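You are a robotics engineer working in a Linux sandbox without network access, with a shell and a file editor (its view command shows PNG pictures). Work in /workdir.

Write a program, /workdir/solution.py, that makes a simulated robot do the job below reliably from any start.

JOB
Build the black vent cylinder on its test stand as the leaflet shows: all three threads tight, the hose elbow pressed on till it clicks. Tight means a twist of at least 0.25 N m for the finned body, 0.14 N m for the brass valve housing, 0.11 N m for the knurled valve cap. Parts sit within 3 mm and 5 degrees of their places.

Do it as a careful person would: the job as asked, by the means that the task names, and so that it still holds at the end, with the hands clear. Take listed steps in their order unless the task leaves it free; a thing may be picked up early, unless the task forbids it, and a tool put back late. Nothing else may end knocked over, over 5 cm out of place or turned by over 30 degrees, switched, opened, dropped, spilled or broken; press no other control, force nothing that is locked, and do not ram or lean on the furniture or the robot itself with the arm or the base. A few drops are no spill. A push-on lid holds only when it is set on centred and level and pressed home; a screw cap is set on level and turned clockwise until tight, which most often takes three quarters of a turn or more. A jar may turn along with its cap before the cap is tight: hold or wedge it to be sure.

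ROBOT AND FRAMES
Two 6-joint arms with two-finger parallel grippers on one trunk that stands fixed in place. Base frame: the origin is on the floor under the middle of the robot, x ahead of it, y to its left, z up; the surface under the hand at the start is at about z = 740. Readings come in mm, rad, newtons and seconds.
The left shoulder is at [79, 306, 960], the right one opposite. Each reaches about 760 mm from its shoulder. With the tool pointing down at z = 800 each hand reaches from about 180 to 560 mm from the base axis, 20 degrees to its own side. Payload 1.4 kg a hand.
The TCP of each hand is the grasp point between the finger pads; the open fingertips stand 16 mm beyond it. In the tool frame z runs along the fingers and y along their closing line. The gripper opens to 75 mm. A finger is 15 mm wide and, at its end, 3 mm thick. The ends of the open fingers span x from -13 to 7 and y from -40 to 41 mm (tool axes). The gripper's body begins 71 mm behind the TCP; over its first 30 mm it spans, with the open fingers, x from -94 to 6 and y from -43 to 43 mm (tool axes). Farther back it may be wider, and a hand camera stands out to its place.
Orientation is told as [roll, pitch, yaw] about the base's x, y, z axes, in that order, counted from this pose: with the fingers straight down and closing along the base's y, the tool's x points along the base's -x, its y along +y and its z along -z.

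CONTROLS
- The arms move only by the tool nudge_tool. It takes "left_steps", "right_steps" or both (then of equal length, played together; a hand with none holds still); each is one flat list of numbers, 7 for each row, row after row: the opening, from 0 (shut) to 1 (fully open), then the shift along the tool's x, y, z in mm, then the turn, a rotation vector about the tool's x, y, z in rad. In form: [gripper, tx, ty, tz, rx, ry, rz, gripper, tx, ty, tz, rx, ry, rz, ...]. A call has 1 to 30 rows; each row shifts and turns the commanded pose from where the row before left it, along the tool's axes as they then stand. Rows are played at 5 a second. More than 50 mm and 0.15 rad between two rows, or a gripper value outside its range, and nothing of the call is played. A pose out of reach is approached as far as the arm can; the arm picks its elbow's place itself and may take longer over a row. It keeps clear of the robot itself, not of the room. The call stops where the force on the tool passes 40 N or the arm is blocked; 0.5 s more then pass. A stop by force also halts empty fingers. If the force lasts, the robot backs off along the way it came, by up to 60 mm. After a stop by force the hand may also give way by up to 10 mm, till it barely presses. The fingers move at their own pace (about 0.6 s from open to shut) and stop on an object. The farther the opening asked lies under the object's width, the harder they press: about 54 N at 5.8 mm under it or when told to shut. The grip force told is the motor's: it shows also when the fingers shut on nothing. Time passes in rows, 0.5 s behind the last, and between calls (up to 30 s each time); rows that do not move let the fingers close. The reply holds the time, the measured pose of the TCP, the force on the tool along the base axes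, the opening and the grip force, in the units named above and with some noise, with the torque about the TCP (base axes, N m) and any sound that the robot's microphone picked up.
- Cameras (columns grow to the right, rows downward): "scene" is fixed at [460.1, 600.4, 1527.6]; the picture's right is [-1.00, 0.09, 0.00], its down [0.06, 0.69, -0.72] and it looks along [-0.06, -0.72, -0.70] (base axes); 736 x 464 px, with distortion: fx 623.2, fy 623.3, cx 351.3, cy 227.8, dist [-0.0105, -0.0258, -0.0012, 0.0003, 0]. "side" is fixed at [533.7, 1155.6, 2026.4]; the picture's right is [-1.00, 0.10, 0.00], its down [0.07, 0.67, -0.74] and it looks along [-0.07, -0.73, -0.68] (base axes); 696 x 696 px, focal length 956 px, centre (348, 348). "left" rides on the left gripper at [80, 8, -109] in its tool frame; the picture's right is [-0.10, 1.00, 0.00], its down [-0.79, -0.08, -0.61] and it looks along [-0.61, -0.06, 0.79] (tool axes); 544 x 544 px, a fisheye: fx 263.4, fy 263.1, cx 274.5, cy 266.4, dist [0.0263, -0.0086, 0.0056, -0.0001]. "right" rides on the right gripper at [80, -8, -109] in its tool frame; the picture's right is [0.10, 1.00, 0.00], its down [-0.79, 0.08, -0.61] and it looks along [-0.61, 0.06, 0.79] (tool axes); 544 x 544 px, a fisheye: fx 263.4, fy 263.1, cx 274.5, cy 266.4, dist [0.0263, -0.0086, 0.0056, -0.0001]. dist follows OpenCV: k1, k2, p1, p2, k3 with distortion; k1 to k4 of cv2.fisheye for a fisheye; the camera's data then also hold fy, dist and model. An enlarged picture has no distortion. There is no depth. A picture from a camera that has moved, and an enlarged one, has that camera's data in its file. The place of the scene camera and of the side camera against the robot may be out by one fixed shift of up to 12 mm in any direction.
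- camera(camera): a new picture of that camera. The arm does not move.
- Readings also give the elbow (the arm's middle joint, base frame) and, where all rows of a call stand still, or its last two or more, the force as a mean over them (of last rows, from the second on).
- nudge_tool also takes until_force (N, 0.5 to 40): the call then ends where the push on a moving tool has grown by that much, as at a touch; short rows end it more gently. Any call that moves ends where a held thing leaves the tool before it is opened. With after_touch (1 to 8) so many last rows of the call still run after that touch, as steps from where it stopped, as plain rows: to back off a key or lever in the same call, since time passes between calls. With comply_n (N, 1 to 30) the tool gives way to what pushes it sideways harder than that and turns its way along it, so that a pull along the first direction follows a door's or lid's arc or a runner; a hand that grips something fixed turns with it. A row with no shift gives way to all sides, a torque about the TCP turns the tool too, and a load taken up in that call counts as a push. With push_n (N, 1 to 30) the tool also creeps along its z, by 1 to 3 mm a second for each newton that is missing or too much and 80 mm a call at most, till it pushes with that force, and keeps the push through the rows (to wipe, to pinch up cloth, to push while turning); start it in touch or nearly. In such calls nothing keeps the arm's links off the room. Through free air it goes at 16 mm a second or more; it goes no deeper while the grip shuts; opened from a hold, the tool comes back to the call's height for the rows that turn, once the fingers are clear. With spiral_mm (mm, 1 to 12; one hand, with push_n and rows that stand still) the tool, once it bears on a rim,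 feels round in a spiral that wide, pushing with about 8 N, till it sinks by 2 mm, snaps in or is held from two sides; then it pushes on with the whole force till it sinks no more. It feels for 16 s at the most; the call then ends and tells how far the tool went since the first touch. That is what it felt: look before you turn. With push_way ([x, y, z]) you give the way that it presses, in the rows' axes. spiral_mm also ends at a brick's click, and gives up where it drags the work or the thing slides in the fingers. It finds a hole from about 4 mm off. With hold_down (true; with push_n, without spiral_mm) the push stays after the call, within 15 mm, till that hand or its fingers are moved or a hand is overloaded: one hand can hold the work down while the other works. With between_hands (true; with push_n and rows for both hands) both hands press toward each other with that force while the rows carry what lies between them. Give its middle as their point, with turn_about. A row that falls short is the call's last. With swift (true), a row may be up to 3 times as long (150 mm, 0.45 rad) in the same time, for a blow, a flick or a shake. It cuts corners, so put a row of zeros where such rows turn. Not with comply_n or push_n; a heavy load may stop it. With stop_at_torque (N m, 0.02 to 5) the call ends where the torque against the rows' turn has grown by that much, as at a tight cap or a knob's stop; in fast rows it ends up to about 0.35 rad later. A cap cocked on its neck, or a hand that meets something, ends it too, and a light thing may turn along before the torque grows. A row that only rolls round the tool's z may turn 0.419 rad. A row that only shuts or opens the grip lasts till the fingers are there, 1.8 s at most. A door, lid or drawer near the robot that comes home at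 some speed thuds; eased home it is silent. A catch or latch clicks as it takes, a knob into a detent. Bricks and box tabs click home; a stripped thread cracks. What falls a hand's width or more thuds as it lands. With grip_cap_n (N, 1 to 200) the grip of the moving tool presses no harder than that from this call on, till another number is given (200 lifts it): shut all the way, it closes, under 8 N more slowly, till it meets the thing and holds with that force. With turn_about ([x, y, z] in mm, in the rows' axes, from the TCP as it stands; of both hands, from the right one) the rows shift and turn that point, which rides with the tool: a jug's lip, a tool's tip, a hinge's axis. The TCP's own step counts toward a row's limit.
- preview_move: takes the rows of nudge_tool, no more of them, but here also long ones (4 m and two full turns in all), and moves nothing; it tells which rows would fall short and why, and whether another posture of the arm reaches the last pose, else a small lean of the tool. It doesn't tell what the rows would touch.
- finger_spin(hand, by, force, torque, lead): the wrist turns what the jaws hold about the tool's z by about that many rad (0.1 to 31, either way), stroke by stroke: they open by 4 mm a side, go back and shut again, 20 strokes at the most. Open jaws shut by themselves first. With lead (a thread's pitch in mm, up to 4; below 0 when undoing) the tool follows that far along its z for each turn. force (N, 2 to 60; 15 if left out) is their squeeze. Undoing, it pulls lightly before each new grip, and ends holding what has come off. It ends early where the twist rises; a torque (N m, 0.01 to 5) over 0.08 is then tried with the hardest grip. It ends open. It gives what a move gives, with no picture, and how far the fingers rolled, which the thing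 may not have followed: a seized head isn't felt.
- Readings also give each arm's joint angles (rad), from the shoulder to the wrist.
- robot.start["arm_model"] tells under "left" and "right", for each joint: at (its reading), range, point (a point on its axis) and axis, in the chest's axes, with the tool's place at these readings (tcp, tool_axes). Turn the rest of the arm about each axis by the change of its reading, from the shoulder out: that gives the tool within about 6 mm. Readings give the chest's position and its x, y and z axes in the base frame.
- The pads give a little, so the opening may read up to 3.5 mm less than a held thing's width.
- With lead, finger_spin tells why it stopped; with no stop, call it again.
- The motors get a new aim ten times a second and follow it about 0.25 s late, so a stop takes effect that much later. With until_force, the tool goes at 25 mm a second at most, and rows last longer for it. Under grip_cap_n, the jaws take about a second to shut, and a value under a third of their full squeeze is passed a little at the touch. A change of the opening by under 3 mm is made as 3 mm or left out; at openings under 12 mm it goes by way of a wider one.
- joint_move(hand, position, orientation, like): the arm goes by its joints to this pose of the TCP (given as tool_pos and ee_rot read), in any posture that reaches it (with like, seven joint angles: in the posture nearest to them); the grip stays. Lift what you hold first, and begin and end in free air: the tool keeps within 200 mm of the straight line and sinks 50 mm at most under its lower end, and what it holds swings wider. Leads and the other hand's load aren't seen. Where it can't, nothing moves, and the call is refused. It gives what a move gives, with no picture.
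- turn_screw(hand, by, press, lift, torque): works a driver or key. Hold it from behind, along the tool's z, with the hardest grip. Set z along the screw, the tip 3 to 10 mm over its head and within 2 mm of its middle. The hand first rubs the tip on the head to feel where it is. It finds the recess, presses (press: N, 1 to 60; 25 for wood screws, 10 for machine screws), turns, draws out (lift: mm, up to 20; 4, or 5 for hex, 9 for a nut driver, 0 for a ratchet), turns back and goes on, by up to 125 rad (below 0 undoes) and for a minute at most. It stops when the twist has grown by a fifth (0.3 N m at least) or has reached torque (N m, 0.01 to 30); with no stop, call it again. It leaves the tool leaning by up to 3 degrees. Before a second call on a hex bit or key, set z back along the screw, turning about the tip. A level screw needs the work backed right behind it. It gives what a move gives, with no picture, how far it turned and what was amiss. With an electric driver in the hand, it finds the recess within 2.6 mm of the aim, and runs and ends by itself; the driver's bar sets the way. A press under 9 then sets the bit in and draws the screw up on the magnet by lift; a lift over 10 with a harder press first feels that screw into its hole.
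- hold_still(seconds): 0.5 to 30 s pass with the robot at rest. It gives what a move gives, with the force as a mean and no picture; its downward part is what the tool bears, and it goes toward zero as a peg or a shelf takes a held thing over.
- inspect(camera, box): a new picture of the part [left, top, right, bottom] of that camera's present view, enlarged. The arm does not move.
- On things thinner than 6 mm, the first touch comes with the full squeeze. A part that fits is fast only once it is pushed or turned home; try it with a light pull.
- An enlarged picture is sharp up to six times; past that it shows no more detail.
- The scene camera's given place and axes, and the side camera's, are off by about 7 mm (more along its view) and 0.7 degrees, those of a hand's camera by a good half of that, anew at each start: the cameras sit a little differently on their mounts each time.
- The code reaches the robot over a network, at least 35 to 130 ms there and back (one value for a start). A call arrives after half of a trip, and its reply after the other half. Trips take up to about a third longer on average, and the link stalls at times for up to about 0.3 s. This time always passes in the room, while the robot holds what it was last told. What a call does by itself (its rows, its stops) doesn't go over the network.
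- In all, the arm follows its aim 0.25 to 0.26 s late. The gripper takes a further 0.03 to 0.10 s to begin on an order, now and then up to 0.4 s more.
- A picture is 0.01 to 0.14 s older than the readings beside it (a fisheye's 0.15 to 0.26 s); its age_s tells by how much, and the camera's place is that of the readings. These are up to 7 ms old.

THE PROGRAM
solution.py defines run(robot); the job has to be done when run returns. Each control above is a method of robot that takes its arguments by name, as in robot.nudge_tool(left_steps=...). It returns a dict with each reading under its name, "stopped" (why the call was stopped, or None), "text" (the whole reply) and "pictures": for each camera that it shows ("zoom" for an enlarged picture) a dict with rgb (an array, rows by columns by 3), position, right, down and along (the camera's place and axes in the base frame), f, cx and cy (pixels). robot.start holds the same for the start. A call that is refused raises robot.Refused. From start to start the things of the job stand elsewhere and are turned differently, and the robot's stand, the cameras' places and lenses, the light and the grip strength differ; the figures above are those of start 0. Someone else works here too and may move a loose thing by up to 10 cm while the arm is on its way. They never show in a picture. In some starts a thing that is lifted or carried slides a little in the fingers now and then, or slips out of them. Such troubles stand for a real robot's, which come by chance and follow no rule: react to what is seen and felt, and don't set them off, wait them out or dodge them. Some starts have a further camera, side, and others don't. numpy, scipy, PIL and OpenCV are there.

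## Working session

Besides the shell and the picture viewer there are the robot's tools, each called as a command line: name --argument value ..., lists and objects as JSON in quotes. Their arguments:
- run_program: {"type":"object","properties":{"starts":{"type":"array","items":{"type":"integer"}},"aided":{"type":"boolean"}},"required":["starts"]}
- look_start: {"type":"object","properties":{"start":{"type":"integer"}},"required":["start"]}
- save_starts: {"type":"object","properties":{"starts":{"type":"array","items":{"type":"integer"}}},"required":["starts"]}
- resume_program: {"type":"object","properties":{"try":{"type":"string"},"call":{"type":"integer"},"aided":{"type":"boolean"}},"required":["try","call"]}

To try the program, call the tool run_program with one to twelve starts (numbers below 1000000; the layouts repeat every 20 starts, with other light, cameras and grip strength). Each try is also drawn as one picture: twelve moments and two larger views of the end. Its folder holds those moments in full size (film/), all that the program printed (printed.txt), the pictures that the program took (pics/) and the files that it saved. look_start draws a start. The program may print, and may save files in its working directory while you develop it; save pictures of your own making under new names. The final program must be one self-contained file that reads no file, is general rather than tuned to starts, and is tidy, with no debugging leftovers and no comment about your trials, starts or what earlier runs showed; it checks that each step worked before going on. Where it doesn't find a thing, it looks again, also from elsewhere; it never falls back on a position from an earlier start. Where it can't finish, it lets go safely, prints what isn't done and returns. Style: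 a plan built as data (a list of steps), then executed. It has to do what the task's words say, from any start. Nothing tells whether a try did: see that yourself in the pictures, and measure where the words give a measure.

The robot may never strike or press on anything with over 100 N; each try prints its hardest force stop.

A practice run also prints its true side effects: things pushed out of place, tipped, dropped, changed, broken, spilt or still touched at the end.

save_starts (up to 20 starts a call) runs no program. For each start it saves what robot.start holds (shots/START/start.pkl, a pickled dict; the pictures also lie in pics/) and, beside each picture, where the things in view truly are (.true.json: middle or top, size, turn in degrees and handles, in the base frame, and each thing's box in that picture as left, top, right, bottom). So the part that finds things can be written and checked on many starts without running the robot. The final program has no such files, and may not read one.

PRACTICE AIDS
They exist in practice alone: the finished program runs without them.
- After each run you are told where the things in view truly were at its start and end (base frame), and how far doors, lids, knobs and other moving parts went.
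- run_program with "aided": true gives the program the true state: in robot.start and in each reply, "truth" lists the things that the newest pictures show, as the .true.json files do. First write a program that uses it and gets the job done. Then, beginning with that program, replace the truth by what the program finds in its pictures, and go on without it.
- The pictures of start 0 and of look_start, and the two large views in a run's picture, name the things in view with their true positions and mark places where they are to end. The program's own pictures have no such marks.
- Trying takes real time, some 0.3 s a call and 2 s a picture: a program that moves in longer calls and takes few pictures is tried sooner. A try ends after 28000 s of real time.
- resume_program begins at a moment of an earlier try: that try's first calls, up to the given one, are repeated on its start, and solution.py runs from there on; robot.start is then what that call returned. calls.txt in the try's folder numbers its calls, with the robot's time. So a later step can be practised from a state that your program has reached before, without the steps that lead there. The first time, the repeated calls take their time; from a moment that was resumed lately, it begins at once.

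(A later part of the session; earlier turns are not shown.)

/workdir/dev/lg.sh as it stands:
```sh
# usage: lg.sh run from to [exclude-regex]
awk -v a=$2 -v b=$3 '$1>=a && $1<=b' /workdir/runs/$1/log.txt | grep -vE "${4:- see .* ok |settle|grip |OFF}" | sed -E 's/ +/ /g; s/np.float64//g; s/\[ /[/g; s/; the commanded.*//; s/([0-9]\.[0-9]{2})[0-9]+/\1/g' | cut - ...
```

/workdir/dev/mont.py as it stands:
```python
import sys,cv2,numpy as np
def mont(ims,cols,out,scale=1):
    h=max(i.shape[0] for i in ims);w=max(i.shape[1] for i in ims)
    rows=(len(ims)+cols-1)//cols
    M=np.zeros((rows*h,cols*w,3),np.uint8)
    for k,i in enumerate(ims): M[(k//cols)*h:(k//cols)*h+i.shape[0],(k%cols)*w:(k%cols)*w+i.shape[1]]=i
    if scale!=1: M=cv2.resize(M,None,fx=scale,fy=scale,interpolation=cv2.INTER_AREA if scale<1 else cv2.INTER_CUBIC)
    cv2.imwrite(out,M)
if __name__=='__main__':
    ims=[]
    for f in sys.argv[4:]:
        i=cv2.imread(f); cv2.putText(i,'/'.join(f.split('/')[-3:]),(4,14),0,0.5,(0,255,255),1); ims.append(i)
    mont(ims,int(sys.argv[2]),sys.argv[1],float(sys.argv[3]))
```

```bash
cd /workdir; grep -nE "sag \[[^]]*(100| [6-9][0-9]|-[6-9][0-9])" runs/043_start61/log.txt | awk '{print $1,$2}' | tr '\n' ' ' | cut -c1-300; echo; sh dev/lg.sh 045_start407 140 620 'see .* (ok|NO)|OFF|settle|< suppose|< press|grip ' | cut -c1-175 | head -70
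```

```text
1081:1266 1158 1082:1267 1159 1086:1269 1162 1088:1270 1163 1090:1271 1164 1092:1272 1166 1094:1273 1167 1096:1274 1168 1098:1275 1169 1100:1277 1174 1102:1280 1176 1103:1281 1177 1107:1283 1179 1109:1284 1181 1111:1285 1182 1113:1286 1183 1115:1287 1185 1117:1288 1186 1119:1289 1187 1121:1291 1192 

 141 83 FIND spring True [533.6 -79.4 740. ] [0. 0. 1.] err [5.6 -3.4 0. ] cpu 1.3
 144 83 < barb_way -170 -169.0
 144 83 >> site_stand 
 153 83 >> mount sleeve cpu 19
 162 83 >> close_on ('left', 'sleeve', 'lean 0.20 r 258 w 54')
 184 122 < pick [6.4 -0.1 48.5] lean 11.4 roll -0.0 w 52.8 meant [7.2 -0. 48.4]
 184 122 DROP sleeve moving
 188 127 lies ([373.0, 289.0, 767.0], [738.0, 795.0])
 188 127 TROUBLE in mount dev drop
 188 127 >> recover 
 190 132 >> site_stand 
 211 134 FIND sleeve True [400.9 278.1 766. ] [-0.9 0.4 -0. ] err [-5. 3.8 -0.5] cpu 5.0
 211 134 >> mount sleeve cpu 28
 220 134 >> close_on ('left', 'sleeve', 'lean 0.97 r 349 w 54')
 240 165 < pick [-33.4 -0. 30.3] lean -55.7 roll -0.1 w 52.8 meant [-33.2 -0. 30. ]
 250 175 < watch [11.4 3.7 87.3] tilt [-5.3 -2.7] guide [0. 0.] in hand [-30. -0.1 34.9] lean -50.1 roll -0.0 w 52.8
 262 185 < watch [3.4 -0.3 74.1] tilt [-1. -0.1] guide [0. 0.] in hand [-29.8 0. 35.2] lean -50.0 roll -0.1 w 52.8
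 274 195 < watch [6.3 0.3 72.5] tilt [-3.1 -1.5] guide [0. 0.] in hand [-29.6 0. 35.2] lean -49.8 roll -0.1 w 52.8
 279 204 < wiggle (4.5,) [5.7 1. 73. ] tilt [-1.3 -0. ] F [-0.4 0.9 7.3]
 284 206 < watch [6.3 0.9 73.2] tilt [-1.4 -0.1] guide [0. 0.] in hand [-29.5 0.1 35.3] lean -49.8 roll -0.2 w 52.8
 286 212 < wiggle (4.5,) [3.7 0.2 73.3] tilt [-0.9 0.1] F [0.5 0.8 7.7]
 291 213 < watch [4.5 0.6 73.4] tilt [-0.9 0.1] guide [0. 0.] in hand [-29.4 0.1 35.3] lean -49.9 roll -0.2 w 52.8
 304 224 < watch [-2.9 -0.8 61.8] tilt [1.4 0.6] guide [0. 0.] in hand [-29.4 0.2 35.3] lean -50.0 roll -0.2 w 52.8
 316 233 < watch [-0.6 0.4 61.2] tilt [0.4 0.3] guide [0. 0.] in hand [-29.4 0.2 35.2] lean -49.9 roll -0.2 w 52.8
 321 243 < wiggle (4.5,) [-0.3 0.4 59.4] tilt [0.2 -0.1] F [-2.3 0.7 7.8]
 326 244 < watch [-0.1 0.5 59.5] tilt [0.1 -0.1] guide [0. 0.] in hand [-29.3 0.2 35.2] lean -49.8 roll -0.2 w 52.8
 328 250 < wiggle (4.5,) [0.1 0.4 59.3] tilt [0. -0.1] F [-1.9 -0.9 9.1]
 333 251 < watch [0.2 0.5 59.5] tilt [-0. -0.1] guide [0. 0.] in hand [-29.2 0.2 35.1] lean -49.8 roll -0.2 w 52.8
 346 262 < watch [-1.1 0.7 69.2] tilt [0.6 -0.1] guide [0. 0.] in hand [-29.3 0.2 35.1] lean -50.0 roll -0.1 w 52.8
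 357 270 < watch [0.3 0.3 62.3] tilt [0.1 -0.1] guide [0. 0.] in hand [-29.4 0.2 35.2] lean -50.1 roll -0.1 w 52.8
 362 280 < wiggle (4.5,) [0.4 0.7 61. ] tilt [-0.1 -0.4] F [-0.3 -1.1 4.1]
 367 281 < watch [0.4 0.5 61. ] tilt [-0.2 -0.4] guide [0. 0.] in hand [-29.3 0.2 35.2] lean -50.0 roll -0.1 w 52.8
 369 287 < wiggle (4.5,) [0.5 1.1 61.1] tilt [-0.2 -0.3] F [-0.7 -0.1 2.1]
 374 288 < watch [0.4 0.8 61. ] tilt [-0.2 -0.2] guide [0. 0.] in hand [-29.4 0.2 35.2] lean -50.0 roll -0.1 w 52.8
 375 290 TROUBLE in mount the sleeve does not go onto the stand
 375 290 >> recover 
 380 302 >> put_back 
 380 302 >> set_down 
 408 331 >> site_stand 
 421 339 >> mount sleeve cpu 39
 432 339 >> close_on ('left', 'sleeve', 'lean 0.30 r 331 w 54')
 451 358 TROUBLE in close_on the sleeve is no longer where it was
 451 358 TROUBLE in pick the sleeve is no longer where it was
 451 358 TROUBLE in mount the sleeve is no longer where it was
 451 358 >> recover 
 456 368 >> site_stand 
 475 370 FIND sleeve True [374. 383.4 801.3] [-0.4 0.6 -0.7] err [1.3 -7.3 1. ] cpu 6.5
 475 370 >> mount sleeve cpu 51
 484 370 >> set_aside sleeve
 484 370 >> close_on ('left', 'sleeve', 'lean 1.59 r 337 w 54')
 514 409 < pick [-40.5 -0.5 7.3] lean -89.8 roll -1.2 w 53.1 meant [-40. -0. 7.4]
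 514 409 >> set_down 
 545 437 >> close_on ('right', 'sleeve', 'lean 1.17 r 366 w 54')
 564 462 < pick [35.1 -0. 22.7] lean 67.0 roll -0.1 w 53.1 meant [34.9 0. 23.2]
 568 474 ! left hand out of reach, approached as far as the arm can: row 7 (row 7: the arm would meet the robot's body; short by 4.0 mm and 0.01 rad)
 576 475 < watch [-3.9 0.1 84.3] tilt [0.9 1.1] guide [0. 0.] in hand [37.5 0. 22.2] lean 67.5 roll -0.0 w 52.8
 588 484 < watch [-0.9 1.2 69.1] tilt [0.1 -0. ] guide [0. 0.] in hand [38.3 0. 22.6] lean 67.5 roll 0.0 w 52.8
 602 494 < watch [0.2 0.5 62.1] tilt [0. 0.] guide [0. 0.] in hand [38.7 0.1 22.6] lean 67.5 roll 0.0 w 52.8
```

```bash
cd /workdir; sh dev/lg.sh 045_start407 240 270 'see .* (ok|NO)' | cut -c1-150 | head -22; echo ...; sh dev/lg.sh 045_start407 380 452 'see .* ok|OFF' | cut -c1-130; echo; sh dev/lg.sh 043_start61 1256 1300 'see .* (ok|NO)' | cut -c1-150 | head -30
```

```text
 240 165 < pick [-33.4 -0. 30.3] lean -55.7 roll -0.1 w 52.8 meant [-33.2 -0. 30. ]
 242 174 OFF left [2.7 0.6 -3.8 -1.5 0.1 1. ] q [-1. 0.7 1.9 1. -0.9 1.2] sag [0 0 0 0 0 0] F [0.3 -1. -1.5]
 250 175 < watch [11.4 3.7 87.3] tilt [-5.3 -2.7] guide [0. 0.] in hand [-30. -0.1 34.9] lean -50.1 roll -0.0 w 52.8
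 253 180 OFF left [7.2 -1.5 5.3 -0.3 -1.5 0.3] q [-1. 0.6 1.9 0.9 -0.8 1.2] sag [-7 -2 16 -7 30 1] F [1.3 -3.6 -1.5]
 254 181 OFF left [8.7 -2.3 8. -0.2 -2.3 -0.1] q [-1. 0.6 1.9 0.9 -0.8 1.2] sag [-10 3 18 -8 39 0] F [1.1 -1.7 0.4]
 255 182 OFF left [10.1 -2.8 10.7 -0.1 -3.2 -0.3] q [-1. 0.6 1.9 0.9 -0.8 1.2] sag [-10 8 19 -6 51 0] F [1.7 0.7 0.9]
 256 183 OFF left [11.6 -3.2 13.4 0.1 -3.9 -0.6] q [-1. 0.6 1.9 0.9 -0.8 1.2] sag [-10 11 18 -5 64 1] F [1.6 -1. 1.7]
 257 184 OFF left [12.6 -3.6 16. 0.2 -4.4 -0.6] q [-1. 0.6 1.9 0.9 -0.8 1.2] sag [-9 15 18 -3 77 1] F [0.1 1.3 2.7]
 257 184 settle left 7 [-1.4 0.5 -4. -0.2 0.8 0.1]
 262 185 < watch [3.4 -0.3 74.1] tilt [-1. -0.1] guide [0. 0.] in hand [-29.8 0. 35.2] lean -50.0 roll -0.1 w 52.8
 263 187 OFF left [13.6 -3.4 22.3 0.6 -4.9 -0.8] q [-1. 0.6 1.9 0.9 -0.8 1.2] sag [-9 15 18 -3 77 1] F [1. 0. 5.4]
 264 188 OFF left [15.2 -3.5 28.6 1.3 -5.8 -1.4] q [-1. 0.6 1.9 0.9 -0.8 1.2] sag [-8 27 22 -20 95 5] F [-0.5 -0.3 8. ]
 265 190 OFF left [15.2 -3.8 32.6 1.9 -6.4 -1.8] q [-1. 0.7 1.9 0.9 -0.9 1.2] sag [-7 38 22 -31 100 5] F [-0.9 0.6 9.2]
 266 190 OFF left [14.3 -4.7 34.7 2.5 -6.4 -2. ] q [-1. 0.7 1.9 0.9 -0.9 1.2] sag [-3 44 22 -43 100 9] F [-2.1 1.6 10.3]
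 267 192 OFF left [13.5 -5.3 36.3 3.1 -6.2 -2.4] q [-1. 0.7 1.9 0.9 -0.9 1.2] sag [1 45 26 -58 100 13] F [-3.6 -0.9 10.8]
 268 193 OFF left [13.3 -5.5 37.4 3.6 -6.4 -2.8] q [-1. 0.7 1.9 0.9 -0.9 1.2] sag [5 47 28 -68 100 11] F [-3.6 -2.3 11.1]
 269 194 OFF left [12.4 -5.6 37.6 3.8 -6.4 -3.2] q [-1. 0.7 1.9 0.9 -0.9 1.2] sag [9 46 28 -73 100 10] F [-4.4 -2.9 10.1]
 269 194 settle left 7 [-3.5 0. -8.7 -2. 2.5 1.3]
...
 380 302 >> put_back 
 380 302 >> set_down 
 389 315 settle left 4 [0.7 0.9 0.3 0.1 -0.2 0. ]
 393 316 see sleeve left NO q=0.57 sh=1.00 d2=1 w2=0 [0. -0.2 -0.2 0.5 0.1 -0.1] err [7.5 -0.6 14.9]
 400 324 settle left 7 [0.9 1.6 -7.2 1.3 -0.1 -0.7]
 406 331 see sleeve scene NO q=0.58 sh=1.00 d2=9 w2=5 [0.3 -7.2 1.6 -0.8 -0.1 -0.2] err [7. 3. 0.]
 408 331 see sleeve left NO q=0.34 sh=1.00 d2=27 w2=8 [0.3 -3.4 0.7 1.5 -1.9 0.2] err [8.5 6.1 0. ]
 408 331 >> site_stand 
 414 339 see sleeve left NO q=0.35 sh=1.00 d2=21 w2=7 [-8.2 1.4 0.7 0.8 -0.3 -0.4] err [8.5 6.1 0. ]
 415 339 see sleeve scene NO q=0.25 sh=1.00 d2=8 w2=4 [-5.1 -1.7 1.1 0.8 -0.2 -0. ] err [8.5 6.1 0. ]
 421 339 >> mount sleeve cpu 39
 425 339 see sleeve left NO q=0.34 sh=1.00 d2=30 w2=9 [-8.6 1.1 0.6 0.9 -0.3 -0.4] err [8.7 6.4 0. ]
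 426 339 see sleeve scene NO q=0.25 sh=1.00 d2=12 w2=4 [-5.4 -0.8 0.3 0.1 0.3 -0.3] err [8.7 6.4 0. ]
 432 339 >> close_on ('left', 'sleeve', 'lean 0.30 r 331 w 54')
 435 350 see sleeve left NO q=0.36 sh=1.00 d2=35 w2=11 [-9.2 0.6 -1.2 1. -0.4 0.3] err [8.7 6.5 0. ]
 436 350 see sleeve scene NO q=0.22 sh=0.81 d2=8 w2=2 [-2.9 -1.2 0.7 -0.1 0.1 -0.2] err [8.7 6.5 0. ]
 438 350 see sleeve left NO q=0.35 sh=1.00 d2=43 w2=12 [-9.1 0.6 0.3 0.4 -0.4 0.4] err [8.8 6.6 0. ]
 439 352 settle left 1 [-1.8 -1.4 -0.8 -0.4 -0.2 0.4]
 441 353 see sleeve left NO q=0.36 sh=1.00 d2=38 w2=12 [-9.5 0.3 -0.7 0.5 -0.5 0.1] err [8.8 6.6 0. ]
 442 353 see sleeve scene NO q=0.21 sh=0.69 d2=13 w2=4 [-3.8 -1.3 0.4 -0.3 0. -0.1] err [8.8 6.6 0. ]
 444 353 see sleeve left NO q=0.14 sh=1.00 d2=5 w2=2 [-2.4 -0.3 -2. 0.1 0.1 0.3] err [8.8 6.7 0. ]
 446 357 settle left 2 [-1.3 0.5 -0.7 0.1 0.4 0.1]
 448 358 see sleeve left NO q=0.13 sh=1.00 d2=5 w2=1 [-0.8 1.7 1.4 0.1 0. 0.2] err [18.8 -4.3 2. ]
 449 358 see sleeve scene NO q=0.21 sh=0.32 d2=12 w2=3 [-4. 0.3 0.1 -0. 0.2 -0.2] err [18.8 -4.3 2. ]
 450 358 see sleeve side NO q=0.16 sh=0.59 d2=6 w2=1 [-1.8 0.7 -0.5 0.4 0.1 -0.1] err [18.8 -4.3 2. ]
 451 358 see sleeve left NO q=0.12 sh=1.00 d2=6 w2=1 [-0.2 1.9 0.4 0.1 -0.1 0. ] err [18.8 -4.3 2. ]
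 451 358 TROUBLE in close_on the sleeve is no longer where it was
 451 358 TROUBLE in pick the sleeve is no longer where it was
 451 358 TROUBLE in mount the sleeve is no longer where it was
 451 358 >> recover 

1256 1144 OFF right [-0.4 0.9 4.6 -0. -0.9 3.1] q [0.3 0.7 0.8 1.4 -0.5 -1. ] sag [-1 2 9 -12 4 31] F [-2.4 -0.1 -1.7]
1256 1144 settle right 1 [-0.2 -0.1 -1.2 0. 0.1 -1.4]
1257 1145 grip right 24.9
1257 1145 < regrip [0. -0.3] [('ca', -52.0, 968.0), ('ho', 165.0, 935.0)]
1258 1146 OFF right [2.3 5. 12.4 1. -2.4 3.9] q [0.3 0.6 1. 1.2 -0.4 -0.8] sag [-1 2 9 -12 4 31] F [10.2 2.2 6.4]
1258 1146 < turn 0.20 z 33.30 tw -0.08 Mz -0.02 -0.02 w 24.9 [-0.3 2.2 0.7 0.2 -0.1 2. ]
1259 1150 OFF right [1.9 0.6 11.8 -0.1 -2.4 4.8] q [0.4 0.5 1.1 1.1 0.4 0.8] sag [-1 2 9 -12 4 31] F [-3. -1.6 0.9]
1259 1150 < turn 1.60 z 32.98 tw -0.01 Mz 0.04 -0.02 w 24.9 [0.3 -0.3 -0. -0. -1. 3.2]
1261 1154 OFF right [-0.3 0.9 4.6 -0.3 -1. 3.3] q [0.3 0.7 0.8 1.4 -0.5 -1. ] sag [-1 2 9 -12 4 31] F [-5.6 -0.8 -2.6]
1264 1156 OFF right [-0.2 0.5 5.6 -0.3 -1.1 3.2] q [0.3 0.7 0.8 1.4 -0.5 -1. ] sag [-1 2 9 -12 4 31] F [0.6 0. 1.1]
1265 1157 OFF right [-0.4 0.2 2.9 -0.5 -0.7 3.8] q [0.3 0.7 0.8 1.4 -0.5 -1. ] sag [-2 -7 33 -33 5 51] F [2.4 0.2 0.9]
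1266 1158 OFF right [0.1 0.6 0. -0.6 -0.3 3.7] q [0.3 0.7 0.9 1.3 -0.5 -1. ] sag [-2 -18 48 -48 5 66] F [4.2 0.8 1.4]
1267 1159 OFF right [-0.2 0.8 0.1 -0.3 -0.4 3.8] q [0.3 0.7 0.9 1.3 -0.5 -1. ] sag [-2 -27 54 -53 6 69] F [3.2 0.9 1.3]
1267 1159 settle right 4 [0.3 -0.3 1. -0.3 -0. -0.1]
1268 1160 grip right 24.9
1268 1160 < regrip [0. -0.3] [('ca', -153.0, 968.0), ('ho', 165.0, 935.0)]
1269 1162 OFF right [3.4 3.3 8.2 0.9 -2.2 4.2] q [0.3 0.6 1. 1.1 -0.4 -0.7] sag [-2 -27 54 -53 6 69] F [4.4 1. 3.8]
1269 1162 < turn 0.20 z 32.94 tw 0.00 Mz 0.04 -0.03 w 24.9 [-0.3 0.9 -1.4 1. -0.3 0.4]
1270 1163 OFF right [5.1 2.5 9. 0.5 -2.4 4.4] q [0.3 0.5 1.2 1. -0.3 -0.4] sag [-2 -27 54 -53 6 69] F [3.7 1.5 4.2]
1270 1163 < turn 0.30 z 32.88 tw -0.01 Mz 0.03 -0.02 w 24.9 [0.1 0.7 -1.4 1.2 -0.5 0.5]
1271 1164 OFF right [5.2 1.9 9. 0.1 -2.7 4.8] q [0.3 0.4 1.3 0.9 -0.1 -0.1] sag [-2 -27 54 -53 6 69] F [-3.1 0.3 0.3]
1271 1164 < turn 0.30 z 32.82 tw 0.06 Mz 0.10 0.00 w 24.9 [-0. 0.6 -1.8 1.2 -1.1 1. ]
1272 1166 OFF right [4.8 1.1 9.2 -0.5 -2.7 4.7] q [0.4 0.4 1.3 0.8 0. 0.2] sag [-2 -27 54 -53 6 69] F [1.9 1.5 3.4]
1272 1166 < turn 0.30 z 32.76 tw 0.03 Mz 0.07 0.02 w 24.9 [0.1 0.2 -1.7 1. -1.5 1. ]
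1273 1167 OFF right [3.5 0.5 8.9 -0.7 -2.5 4.4] q [0.4 0.4 1.3 0.9 0.2 0.5] sag [-2 -27 54 -53 6 69] F [-2. -1.3 -0.2]
1273 1167 < turn 0.30 z 32.70 tw -0.01 Mz 0.03 0.06 w 24.9 [0.1 0.1 -1.7 1. -2. 0.9]
1274 1168 OFF right [0.6 -0.7 7.9 -1.2 -2.1 4.7] q [0.4 0.5 1.2 1. 0.3 0.8] sag [-2 -27 54 -53 6 69] F [-3.1 -1.6 -0.7]
1274 1168 < turn 0.30 z 32.64 tw 0.03 Mz 0.07 0.01 w 24.9 [-0.7 -0.6 -2. 0.6 -2.3 1.2]
1275 1169 OFF right [-0. -1.4 8. -1.1 -1.6 6.1] q [0.4 0.5 1.1 1.1 0.4 0.8] sag [-2 -27 54 -53 6 69] F [-8.3 -3.9 -0.5]
1275 1169 < turn 0.10 z 32.63 tw -0.03 Mz 0.01 -0.06 w 24.9 [-0.4 -1.1 -1.6 0.7 -1.9 2.6]
```

```bash
cd /workdir; sh dev/lg.sh 045_start411 140 900 'see .* (ok|NO)|OFF|settle|< suppose|< press|watch|TROUBLE in (pick|mount|set_)' | awk '/DROP sleeve/{f=1} /mount washer/{f=0} f' | cut -c1-150 | head -50; sh dev/lg.sh 045_start401 140 900 'see .* (ok|NO)|OFF|settle|< suppose|< press|watch' | awk '/DROP body/{f=1} f' | cut -c1-150 | head -12; python dev/mont.py tmp/m.png 1 1 $(ls runs/045_start401/film/* | tail -1)
```

```text
 294 174 DROP sleeve moving
 297 180 grip left 0.0
 298 180 lies ([343.0, 473.0, 767.0], [735.0, 799.0])
 298 180 >> recover 
 300 185 >> site_stand 
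 315 186 FIND sleeve True [372.2 491.8 766.8] [-0.9 -0.5 -0. ] err [-2.1 1. -0.3] cpu 4.0
 315 186 >> mount sleeve cpu 36
 324 186 >> set_aside sleeve
 324 186 >> close_on ('left', 'sleeve', 'lean 1.38 r 365 w 54')
 338 212 grip left 53.1
 343 214 < pick [-38.6 0.8 15.5] lean -78.9 roll -1.3 w 53.1 meant [-37.5 11.5 15.3]
 343 214 >> set_down 
 376 240 >> close_on ('left', 'sleeve', 'lean 0.97 r 533 w 54')
 388 255 grip left 52.8
 394 258 < pick [-32.6 -0.1 29.7] lean -55.5 roll 0.3 w 52.8 meant [-33.2 0. 30. ]
 395 261 ! stopped in row 9 (left hand): the held thing left the tool
 395 261 TEXT stopped in row 9 (left hand): the held thing left the tool
 395 261 >> recover 
 397 267 >> site_stand 
 415 268 FIND sleeve True [604.4 371.3 766.6] [0.4 -0.9 0. ] err [-2.3 0.8 0.2] cpu 4.2
 415 268 >> mount sleeve cpu 48
 424 268 >> set_aside poppet
 424 268 >> close_on ('left', 'poppet', 'lean 0.30 r 439 w 5')
 437 292 grip left 3.8
 442 295 < pick [4.8 0. 29.5] lean 17.1 roll 0.0 w 3.8 meant [5.7 0. 29.7]
 442 295 >> set_down 
 474 317 >> set_aside housing
 474 317 >> close_on ('left', 'housing', 'lean 0.30 r 516 w 26')
 490 337 grip left 23.2
 494 340 < pick [5.4 -0. 26.7] lean 16.9 roll -0.0 w 23.2 meant [5.1 0. 27.8]
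 494 340 >> set_down 
 521 361 >> set_aside sleeve
 521 361 >> close_on ('left', 'sleeve', 'lean 1.27 r 548 w 23')
 546 390 grip left 0.0
 546 390 TROUBLE in close_on the fingers missed the sleeve
 546 390 >> recover 
 551 400 >> site_stand 
 576 402 FIND sleeve True [616.1 379.1 767.1] [0.4 -0.9 0. ] err [-4. 1.3 0.8] cpu 10.1
 576 402 >> mount sleeve cpu 71
 585 402 >> set_aside sleeve
 585 402 >> close_on ('left', 'sleeve', 'lean 1.30 r 562 w 19')
 610 445 grip left 0.0
 610 445 TROUBLE in close_on the fingers missed the sleeve
 610 445 >> recover 
 615 456 >> site_stand 
 673 457 FIND sleeve True [651.4 332.7 766.8] [-0.6 0.8 -0. ] err [-11.4 13.1 0.3] cpu 23.9
 673 457 >> mount sleeve cpu 101
 682 457 >> set_aside sleeve
 682 457 >> close_on ('left', 'sleeve', 'lean 1.19 r 593 w 30')
 702 508 TROUBLE in close_on the sleeve is no longer where it was
 674 401 DROP body moving
 677 406 grip right 0.0
 678 406 lies ([567.0, -240.0, 769.0], [728.0, 810.0])
 678 406 TROUBLE in mount dev drop
 678 406 >> recover 
 680 412 >> mount body cpu 97
 701 414 FIND body True [604.8 -191.9 768.7] [-0.8 -0.6 0. ] err [-4.5 0.2 -0.2] cpu 6.6
 701 414 >> set_aside body
 701 414 TROUBLE in set_aside no hand can move the body
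 701 414 TROUBLE in mount no hand can move the body
 701 414 >> recover 
 702 425 >> mount body cpu 105
```

View /workdir/tmp/m.png

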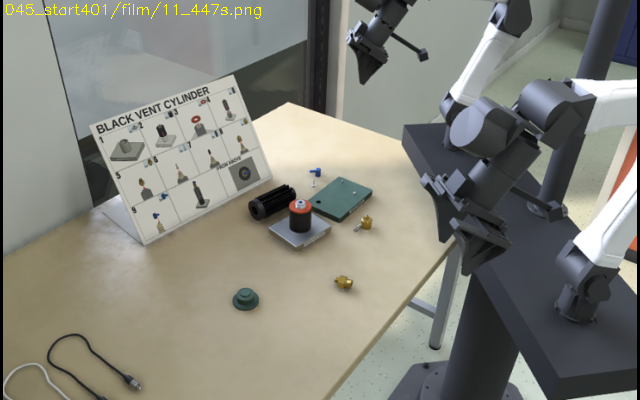

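```bash
cd /workdir; cmp solution.py tmp/solution_044.py && echo same; wc -l src/p*.py; diff <(cat src/p*.py) solution.py; cat dev/build.sh; cat dev/ed.py
```

```text
same
  121 src/p1_geometry.py
  225 src/p2_parts.py
  257 src/p3_vision.py
  119 src/p4_estimator.py
  282 src/p5_arm.py
  216 src/p6_cell.py
  103 src/p7_skills.py
  296 src/p8_handling.py
  383 src/p9_build.py
 2002 total
1395c1395
<     arm.retreat, results = arm.goal, []
---
>     arm.retreat = arm.goal
1398,1399c1398
<         results.append(cell.sight(thing, arm.camera) or cell.look(thing))
<         if 0 in results and not (thing.kind.grain and any(results)):
---
>         if not cell.sight(thing, arm.camera) and cell.look(thing) == 0:
cd /workdir; cat src/p*.py > dev/main.py
import glob
def sub(old,new,count=1):
    hits=[f for f in sorted(glob.glob('/workdir/src/p*.py')) if old in open(f).read()]
    n=sum(open(f).read().count(old) for f in hits)
    assert n>=1 and (count==0 or n==count),('matches',n,old[:70])
    for f in hits:
        s=open(f).read().replace(old,new);open(f,'w').write(s)
def cut(start,end,new):
    hits=[f for f in sorted(glob.glob('/workdir/src/p*.py')) if start in open(f).read()]
    assert len(hits)==1,(hits,start);s=open(hits[0]).read();assert s.count(start)==1,start;a=s.index(start);b=s.index(end,a+1) if end else len(s)
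    open(hits[0],'w').write(s[:a]+new+s[b:])
```

```bash
cd /workdir; cat src/p1*.py src/p2*.py
```

```text
"""Builds the black vent cylinder on its test stand; PLAN, at the end, lists the steps.

Edge models of the parts are fitted to the pictures. One Kalman filter turns those sightings into the places of
the parts, the cameras and the hands. Lengths are in mm, angles in rad, forces in N and torques in N m.
"""
import copy
import itertools
from dataclasses import dataclass
from functools import partial

import cv2
import numpy as np
from scipy.linalg import block_diag
from scipy.sparse import csr_matrix
from scipy.sparse.csgraph import dijkstra
from scipy.spatial import ConvexHull, KDTree
from scipy.spatial.distance import cdist
from scipy.spatial.transform import Rotation


class Trouble(Exception):
    """A step did not work out."""


# ---------------------------------------------------------------------------------------------------- geometry

TABLE = 740.
TURN = 2 * np.pi
UP = np.array([0., 0., 1.])
FLAT = np.array([1., 1., 0.])
ALL_ROUND = np.arange(24) * TURN / 24


def rot(vector):
    return Rotation.from_rotvec(vector).as_matrix()


def rotvec(matrix):
    return Rotation.from_matrix(matrix).as_rotvec()


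def unit(v):
    return v / np.linalg.norm(v, axis=-1, keepdims=True)


def heading(angle):
    return np.array([np.cos(angle), np.sin(angle), 0.])


def bearing(v):
    return np.arctan2(v[1], v[0])


def wrap(angle, period=TURN):
    return (angle + period / 2) % period - period / 2


def pose(p=(0, 0, 0), R=np.eye(3)):
    T = np.eye(4)
    T[:3, :3], T[:3, 3] = R, p
    return T


def spun(T, angle):
    """T turned about its own z."""
    return T @ pose(R=rot(UP * angle))


def inv(T):
    return pose(-T[:3, :3].T @ T[:3, 3], T[:3, :3].T)


def apply(T, points):
    return np.asarray(points, float) @ T[:3, :3].T + T[:3, 3]


def moved(T, twist):
    """T shifted by twist[:3] and turned about its own origin by twist[3:]."""
    return pose(T[:3, 3] + twist[:3], rot(twist[3:]) @ T[:3, :3])


def twist_to(A, B):
    return np.r_[B[:3, 3] - A[:3, 3], rotvec(B[:3, :3] @ A[:3, :3].T)]


def swung(T, centre, angle):
    """T turned about the upright line through centre."""
    return pose(centre, rot(UP * angle)) @ pose(-centre) @ T


def raised(T, height):
    return pose(UP * height) @ T


def upright(T):
    return T[2, 2] > .9


def levelled(T):
    """T with its z tipped up to level, if that points down."""
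    return moved(T, np.r_[0, 0, 0, unit(np.cross(T[:3, 2], UP) + 1e-9) * np.arcsin(max(-T[2, 2], 0))])


def between(A, B, share):
    return moved(A, share * twist_to(A, B))


class Block:
    """An upright box with rounded corners that stands at a place in the frame T, as an obstacle."""

    def __init__(self, T, height, radius=0., half=(0., 0.), at=(0, 0, 0)):
        self.T, self.height, self.radius, self.half = T @ pose(at), height, radius, half

    def distance(self, points):
        p = (points - self.T[:3, 3]) @ self.T[:3, :3]
        x, y = np.abs(p[..., 0]) - self.half[0], np.abs(p[..., 1]) - self.half[1]
        side = np.hypot(np.maximum(x, 0), np.maximum(y, 0)) - self.radius
        over = np.abs(p[..., 2] - self.height / 2) - self.height / 2
        return np.hypot(np.maximum(side, 0), np.maximum(over, 0)) + np.minimum(np.maximum(side, over), 0)


# ------------------------------------------------------------------------------------------------- part models

class Shape:
    """Points along a thing's edges, and the convex solids that hide them."""

    def __init__(self, step, outline_only=False):
        self.step, self.outline_only = step, outline_only
        self.points, self.tangents = np.zeros((0, 3)), np.zeros((0, 3))
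        self.cones, self.solids = [], []

    def edge(self, points, tangents):
        self.points, self.tangents = np.vstack([self.points, points]), np.vstack([self.tangents, tangents])
        return self

    def line(self, a, b):
        span = np.subtract(b, a, dtype=float)
        n = max(round(np.linalg.norm(span) / self.step), 1)
        return self.edge(a + (np.arange(n)[:, None] + .5) / n * span, np.tile(unit(span), (n, 1)))

    def ring(self, radius, z, T=np.eye(4)):
        a = np.linspace(0, TURN, max(round(TURN * radius / self.step), 8), endpoint=False)
        outward = np.c_[np.cos(a), np.sin(a), 0 * a]
        return self.edge(apply(T, radius * outward + z * UP), np.cross(UP, outward) @ T[:3, :3].T)

    def solid(self, corners):
        self.solids.append(np.unique(ConvexHull(corners).equations.round(4), axis=0))
        return self

    def core(self, profile, T=np.eye(4)):
        return self.solid(apply(T, [r * heading(k * TURN / 20) + z * UP for r, z in profile for k in range(20)]))

    def flanks(self, profile, T=np.eye(4)):
        for (r0, z0), (r1, z1) in zip(profile, profile[1:]):
            n = round(1.5 * np.hypot(z1 - z0, r1 - r0) / self.step)
            if n:
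                u = (np.arange(n) + .5) / n
                self.cones.append((T, r0 + u * (r1 - r0), z0 + u * (z1 - z0), *unit(np.array([z1 - z0, r0 - r1]))))
        return self

    def lathe(self, profile, rings=None, T=np.eye(4)):
        """A convex body of revolution from (radius, z) pairs; rings tells which pairs show as edges."""
        for i in range(len(profile)) if rings is None else rings:
            self.ring(*profile[i], T)
        return self.flanks(profile, T).core(profile, T)

    def prism(self, corners, z0, z1, top_only=False):
        for a, b in zip(corners, np.roll(corners, -1, 0)):
            self.line([*a, z1], [*b, z1])
            if not top_only:
                self.line([*a, z0], [*b, z0]).line([*a, z0], [*a, z1])
        return self.solid([(*a, z) for a in corners for z in (z0, z1)])

    def hides(self, eye, points, grow=-.1):
        hidden = np.zeros(len(points), bool)
        for planes in self.solids:
            rate = (eye - points) @ planes[:, :3].T + 1e-9
            t = (grow - planes[:, 3] - points @ planes[:, :3].T) / rate
            hidden |= np.where(rate < 0, t, 0).max(1) < np.where(rate > 0, t, 1).min(1)
        return hidden

    def contour(self, eye):
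        """The points and tangents of all edges and silhouettes that show from eye."""
        points, tangents = [self.points], [self.tangents]
        for T, r, z, nr, nz in self.cones:
            e = apply(inv(T), eye)
            c = (nr * r[0] + nz * (z[0] - e[2])) / (nr * np.hypot(e[0], e[1]) + 1e-9)
            for side in (1, -1) if abs(c) < .98 else ():
                outward = heading(bearing(e) + side * np.arccos(c))
                points.append(apply(T, r[:, None] * outward + z[:, None] * UP))
                tangents.append(np.tile(T[:3, :3] @ (nr * UP - nz * outward), (len(r), 1)))
        points, tangents = np.vstack(points), np.vstack(tangents)
        shown = ~self.hides(eye, points)
        if self.outline_only:
            shown &= ~self.hides(2 * points - eye, points)
        return points[shown], tangents[shown]


def rectangle(x0, x1, y0, y1):
    return np.array([(x0, y0), (x1, y0), (x1, y1), (x0, y1)])


def body_shape():
    shape = Shape(2).lathe([(26.75, 0), (26.75, 13)], [0]).lathe([(17, 110), (17, 123)], [1]).ring(7.27, 123)
    for k in range(12):
        shape.prism(rectangle(18, 28.8, -1.8, 1.8) @ rot(UP * k * TURN / 12)[:2, :2], 13, 108, top_only=True)
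    return shape.flanks([(28.5, 13), (28.5, 108)]).core([(22, 13), (22, 105)])


def hand_shape(opening):
    shape = Shape(1)
    for side in (1, -1):
        tip, middle, root = ([(x, side * (opening / 2 + y), z) for x in (back, 7) for y in (0, thickness)]
                             for back, thickness, z in ((-8, 2, 16), (-25, 8, -12), (-80, 32, -66)))
        shape.solid(tip + middle).solid(middle + root)
    shape.solid(list(itertools.product((-94, 6), (-48, 48), (-66, -96))))
    return shape.solid(list(itertools.product((-76, -12), (-32, 32), (-96, -240))))


def elbow_shape():
    barb = pose(UP * 16.66, rot([0, TURN / 4, 0]))
    shape = Shape(.8).lathe([(8, 0), (8, 21), (6, 23)]).lathe([(3.5, 8), (3.5, 11)], [], barb).ring(3.25, 24, barb)
    for z in (11, 15.33, 19.67):
        shape.lathe([(4.33, z), (3.25, z + 4.33)], [0], barb)
    return shape


def leaflet_shape():
    """The edges of the sheet and of the dark picture on it."""
    shape, sheet = Shape(8), pose((0, -96, 0), rot([-.48, 0, 0]))
    for box in ((-210, 210, 0, 297), (85, 167, 11, 78)):
        corners = apply(sheet, [(x, 0, z) for x, z in rectangle(*box)])
        for a, b in zip(corners, np.roll(corners, -1, 0)):
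            shape.line(a, b)
    return shape


class Hold:
    """How the fingers take a thing: how low their tips reach, its width there, their force and from which yaws."""

    def __init__(self, low, width, squeeze, yaws=ALL_ROUND, off_axis=0.):
        self.low, self.width, self.squeeze, self.yaws = low, width, squeeze, yaws
        self.centre, self.opening = np.array([off_axis, 0, low + 7]), min(width + 20, WIDEST)

    def fits(self, width):
        return -min(4, .6 * self.width) < width - self.width < max(2.5, .18 * self.width)

    def settled(self, T):
        """The pose in the hand's frame into which the closing fingers push a thing from T."""
        R = rot(np.cross(T[:3, 2], unit(T[:3, 2] * (1, 0, 1)))) @ T[:3, :3]
        return pose(apply(T, self.centre) * (1, 0, 1) - R @ self.centre, R)


class Snatch(Hold):
    """A makeshift hold on whatever bit of a thing the fingers can get at."""

    def fits(self, width):
        return width > 1.5

    def settled(self, T):
        return T


@dataclass
class Kind:
    """What is known of a thing beforehand. Its origin is the middle of its foot and z is its axis."""
    shape: Shape
    height: float
    radius: float
    colour: str
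    clear: float             # the share of its model's edges that a good picture shows
    hold: Hold = None
    bulk: list = None        # the blocks that it fills, if it is no plain cylinder
    period: float = 0        # the turn after which it looks the same again; 0 if round
    views: int = 1           # how many turns within the period have to be tried
    grain: float = 0         # the gap between its wires, if it shows only as a patch of texture
    weight: float = 0
    lift: float = 0          # its height above the table as it is laid out
    falls: list = ()         # the ways in which it may lie when it has fallen: (tilt, turn about its axis)
    across: Hold = None      # a second hold, if it has one; the only one once it has fallen

    @property
    def extent(self):
        return np.hypot(*self.shape.points.T[:2]).max()

    @property
    def headroom(self):
        return self.height - self.hold.low

    def blocks(self, T):
        return [Block(T, *size) for size in self.bulk or [(self.height, self.radius)]]

    def postures(self, fallen):
        """Its poses as it stands on a spot of the table and, if it may have fallen, as it lies there."""
        postures = [spun(pose(UP * self.lift), spin) for spin in self.spins()]
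        for tilt, spin in self.falls if fallen else ():
            R = rot([0, tilt, 0]) @ rot(UP * spin)
            T = pose(-R[:, 2] * FLAT * self.height / 2 - UP * (self.shape.points @ R[2]).min(), R)
            postures += [swung(T, np.zeros(3), yaw) for yaw in (ALL_ROUND if tilt else [0])]
        return postures

    def spins(self, limit=TURN):
        """Turns about its axis, up to a limit either way, close enough for one of them to match."""
        span = min(self.period, 2 * limit)
        count = int(np.ceil(self.views * span / self.period)) // 2 * 2 + 1 if span else 1
        return (np.arange(count) - (count - 1) / 2) * span / count


FULL = 200
WIDEST = 75.
ON_ITS_SIDE = [(TURN / 4, 0)]
PINS = [(55, 29), (30, -28)]
KINDS = {
    "washer": Kind(Shape(1.5).lathe([(26.5, 0), (26.5, 4)]).ring(12.55, 4),
                   4, 26.5, "red", .78, Hold(-4.5, 53, 15), lift=22, falls=[(0, 0), (.2, 0), (.45, 0), (.8, 0)]),
    "board": Kind(Shape(4).prism(rectangle(-80, 80, -55, 55), 0, 16),
                  26, 0, "green", .8, period=TURN / 2, views=18,
                  bulk=[(16, 0, (80, 55)), *((26, 5, (0, 0), (k * x, k * y, 0)) for x, y in PINS for k in (1, -1))]),
    "stand": Kind(Shape(2.5).prism(rectangle(-59.7, 59.7, -49.7, 49.7), 1.9, 17)
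                  .lathe([(19.45, 17), (19.45, 56), (17, 60)]).ring(16.2, 60),
                  60, 19.5, "plain", .67, Hold(28, 39, FULL), [(17, 0, (60, 50)), (60, 19.5)],
                  period=TURN / 2, views=18),
    "body": Kind(body_shape(), 123, 29, "black", .58, Hold(82, 57.5, FULL), period=TURN / 12, views=4, weight=4.4,
                 falls=ON_ITS_SIDE),
    "sleeve": Kind(Shape(2).lathe([(26.75, 0), (26.75, 58)]).lathe([(12, 58), (12, 71), (11, 72)], [0, 2]).ring(5, 72),
                   72, 27, "black", .83, Hold(32, 53.5, FULL), weight=1.5, falls=[*ON_ITS_SIDE, (2.42, 0)]),
    "cap": Kind(Shape(1).lathe([(12.97, 0), (12.97, 22.5), (11.5, 24)]).lathe([(4, 24), (4, 32.8), (2.8, 34)])
                .ring(2, 34), 34, 13, "brass", .73, Hold(7, 26, FULL), weight=.5, falls=[*ON_ITS_SIDE, (2.28, 0)]),
    "housing": Kind(Shape(1).lathe([(6, 0), (6, 9.6)], [0])
                    .prism([13.9 * heading((k + .5) * TURN / 6)[:2] for k in range(6)], 9.6, 23.6)
                    .core([(8.7, 23.6), (8.7, 26.6)]).lathe([(9.7, 26.6), (9.7, 37), (9.1, 37.8)], [2]).ring(6.9, 37.8),
                    37.8, 13.9, "brass", .72, Hold(11, 25.7, FULL, ALL_ROUND[::4]), period=TURN / 6, views=5, weight=.7,
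                    falls=[(TURN / 4, TURN / 12)]),
    "elbow": Kind(elbow_shape(), 23, 8, "blue", .67, Hold(5, 16, FULL, ALL_ROUND[abs(np.sin(ALL_ROUND)) < .3]),
                  [(23, 8), (9, 4, (8, 0), (12, 0, 12))], period=TURN, views=48,
                  falls=[(TURN / 4, 1.36), (TURN / 4, -1.36)],
                  across=Hold(8.5, 32, FULL, ALL_ROUND[6::12], off_axis=8)),
    "poppet": Kind(Shape(.7).lathe([(5.42, 0), (5.42, 5.2)]).lathe([(2.5, 5.2), (2.5, 25), (1.6, 26.1)], [0, 2]),
                   26, 5.5, "plain", .7, Hold(13, 5, 25), falls=[(1.72, 0)]),
    "spring": Kind(Shape(.7, outline_only=True).lathe([(4.9, .1), (4.9, 22.9)]),
                   23, 5, "plain", .65, Hold(11, 9.8, 20), grain=3.2, falls=ON_ITS_SIDE),
    "leaflet": Kind(leaflet_shape(), 265, 0, "plain", .72, period=TURN, views=60,
                    bulk=[(53 * (k + 1), 0, (210, 96 - 14 * k), (0, 14 * k, 0)) for k in range(5)]),
}
```

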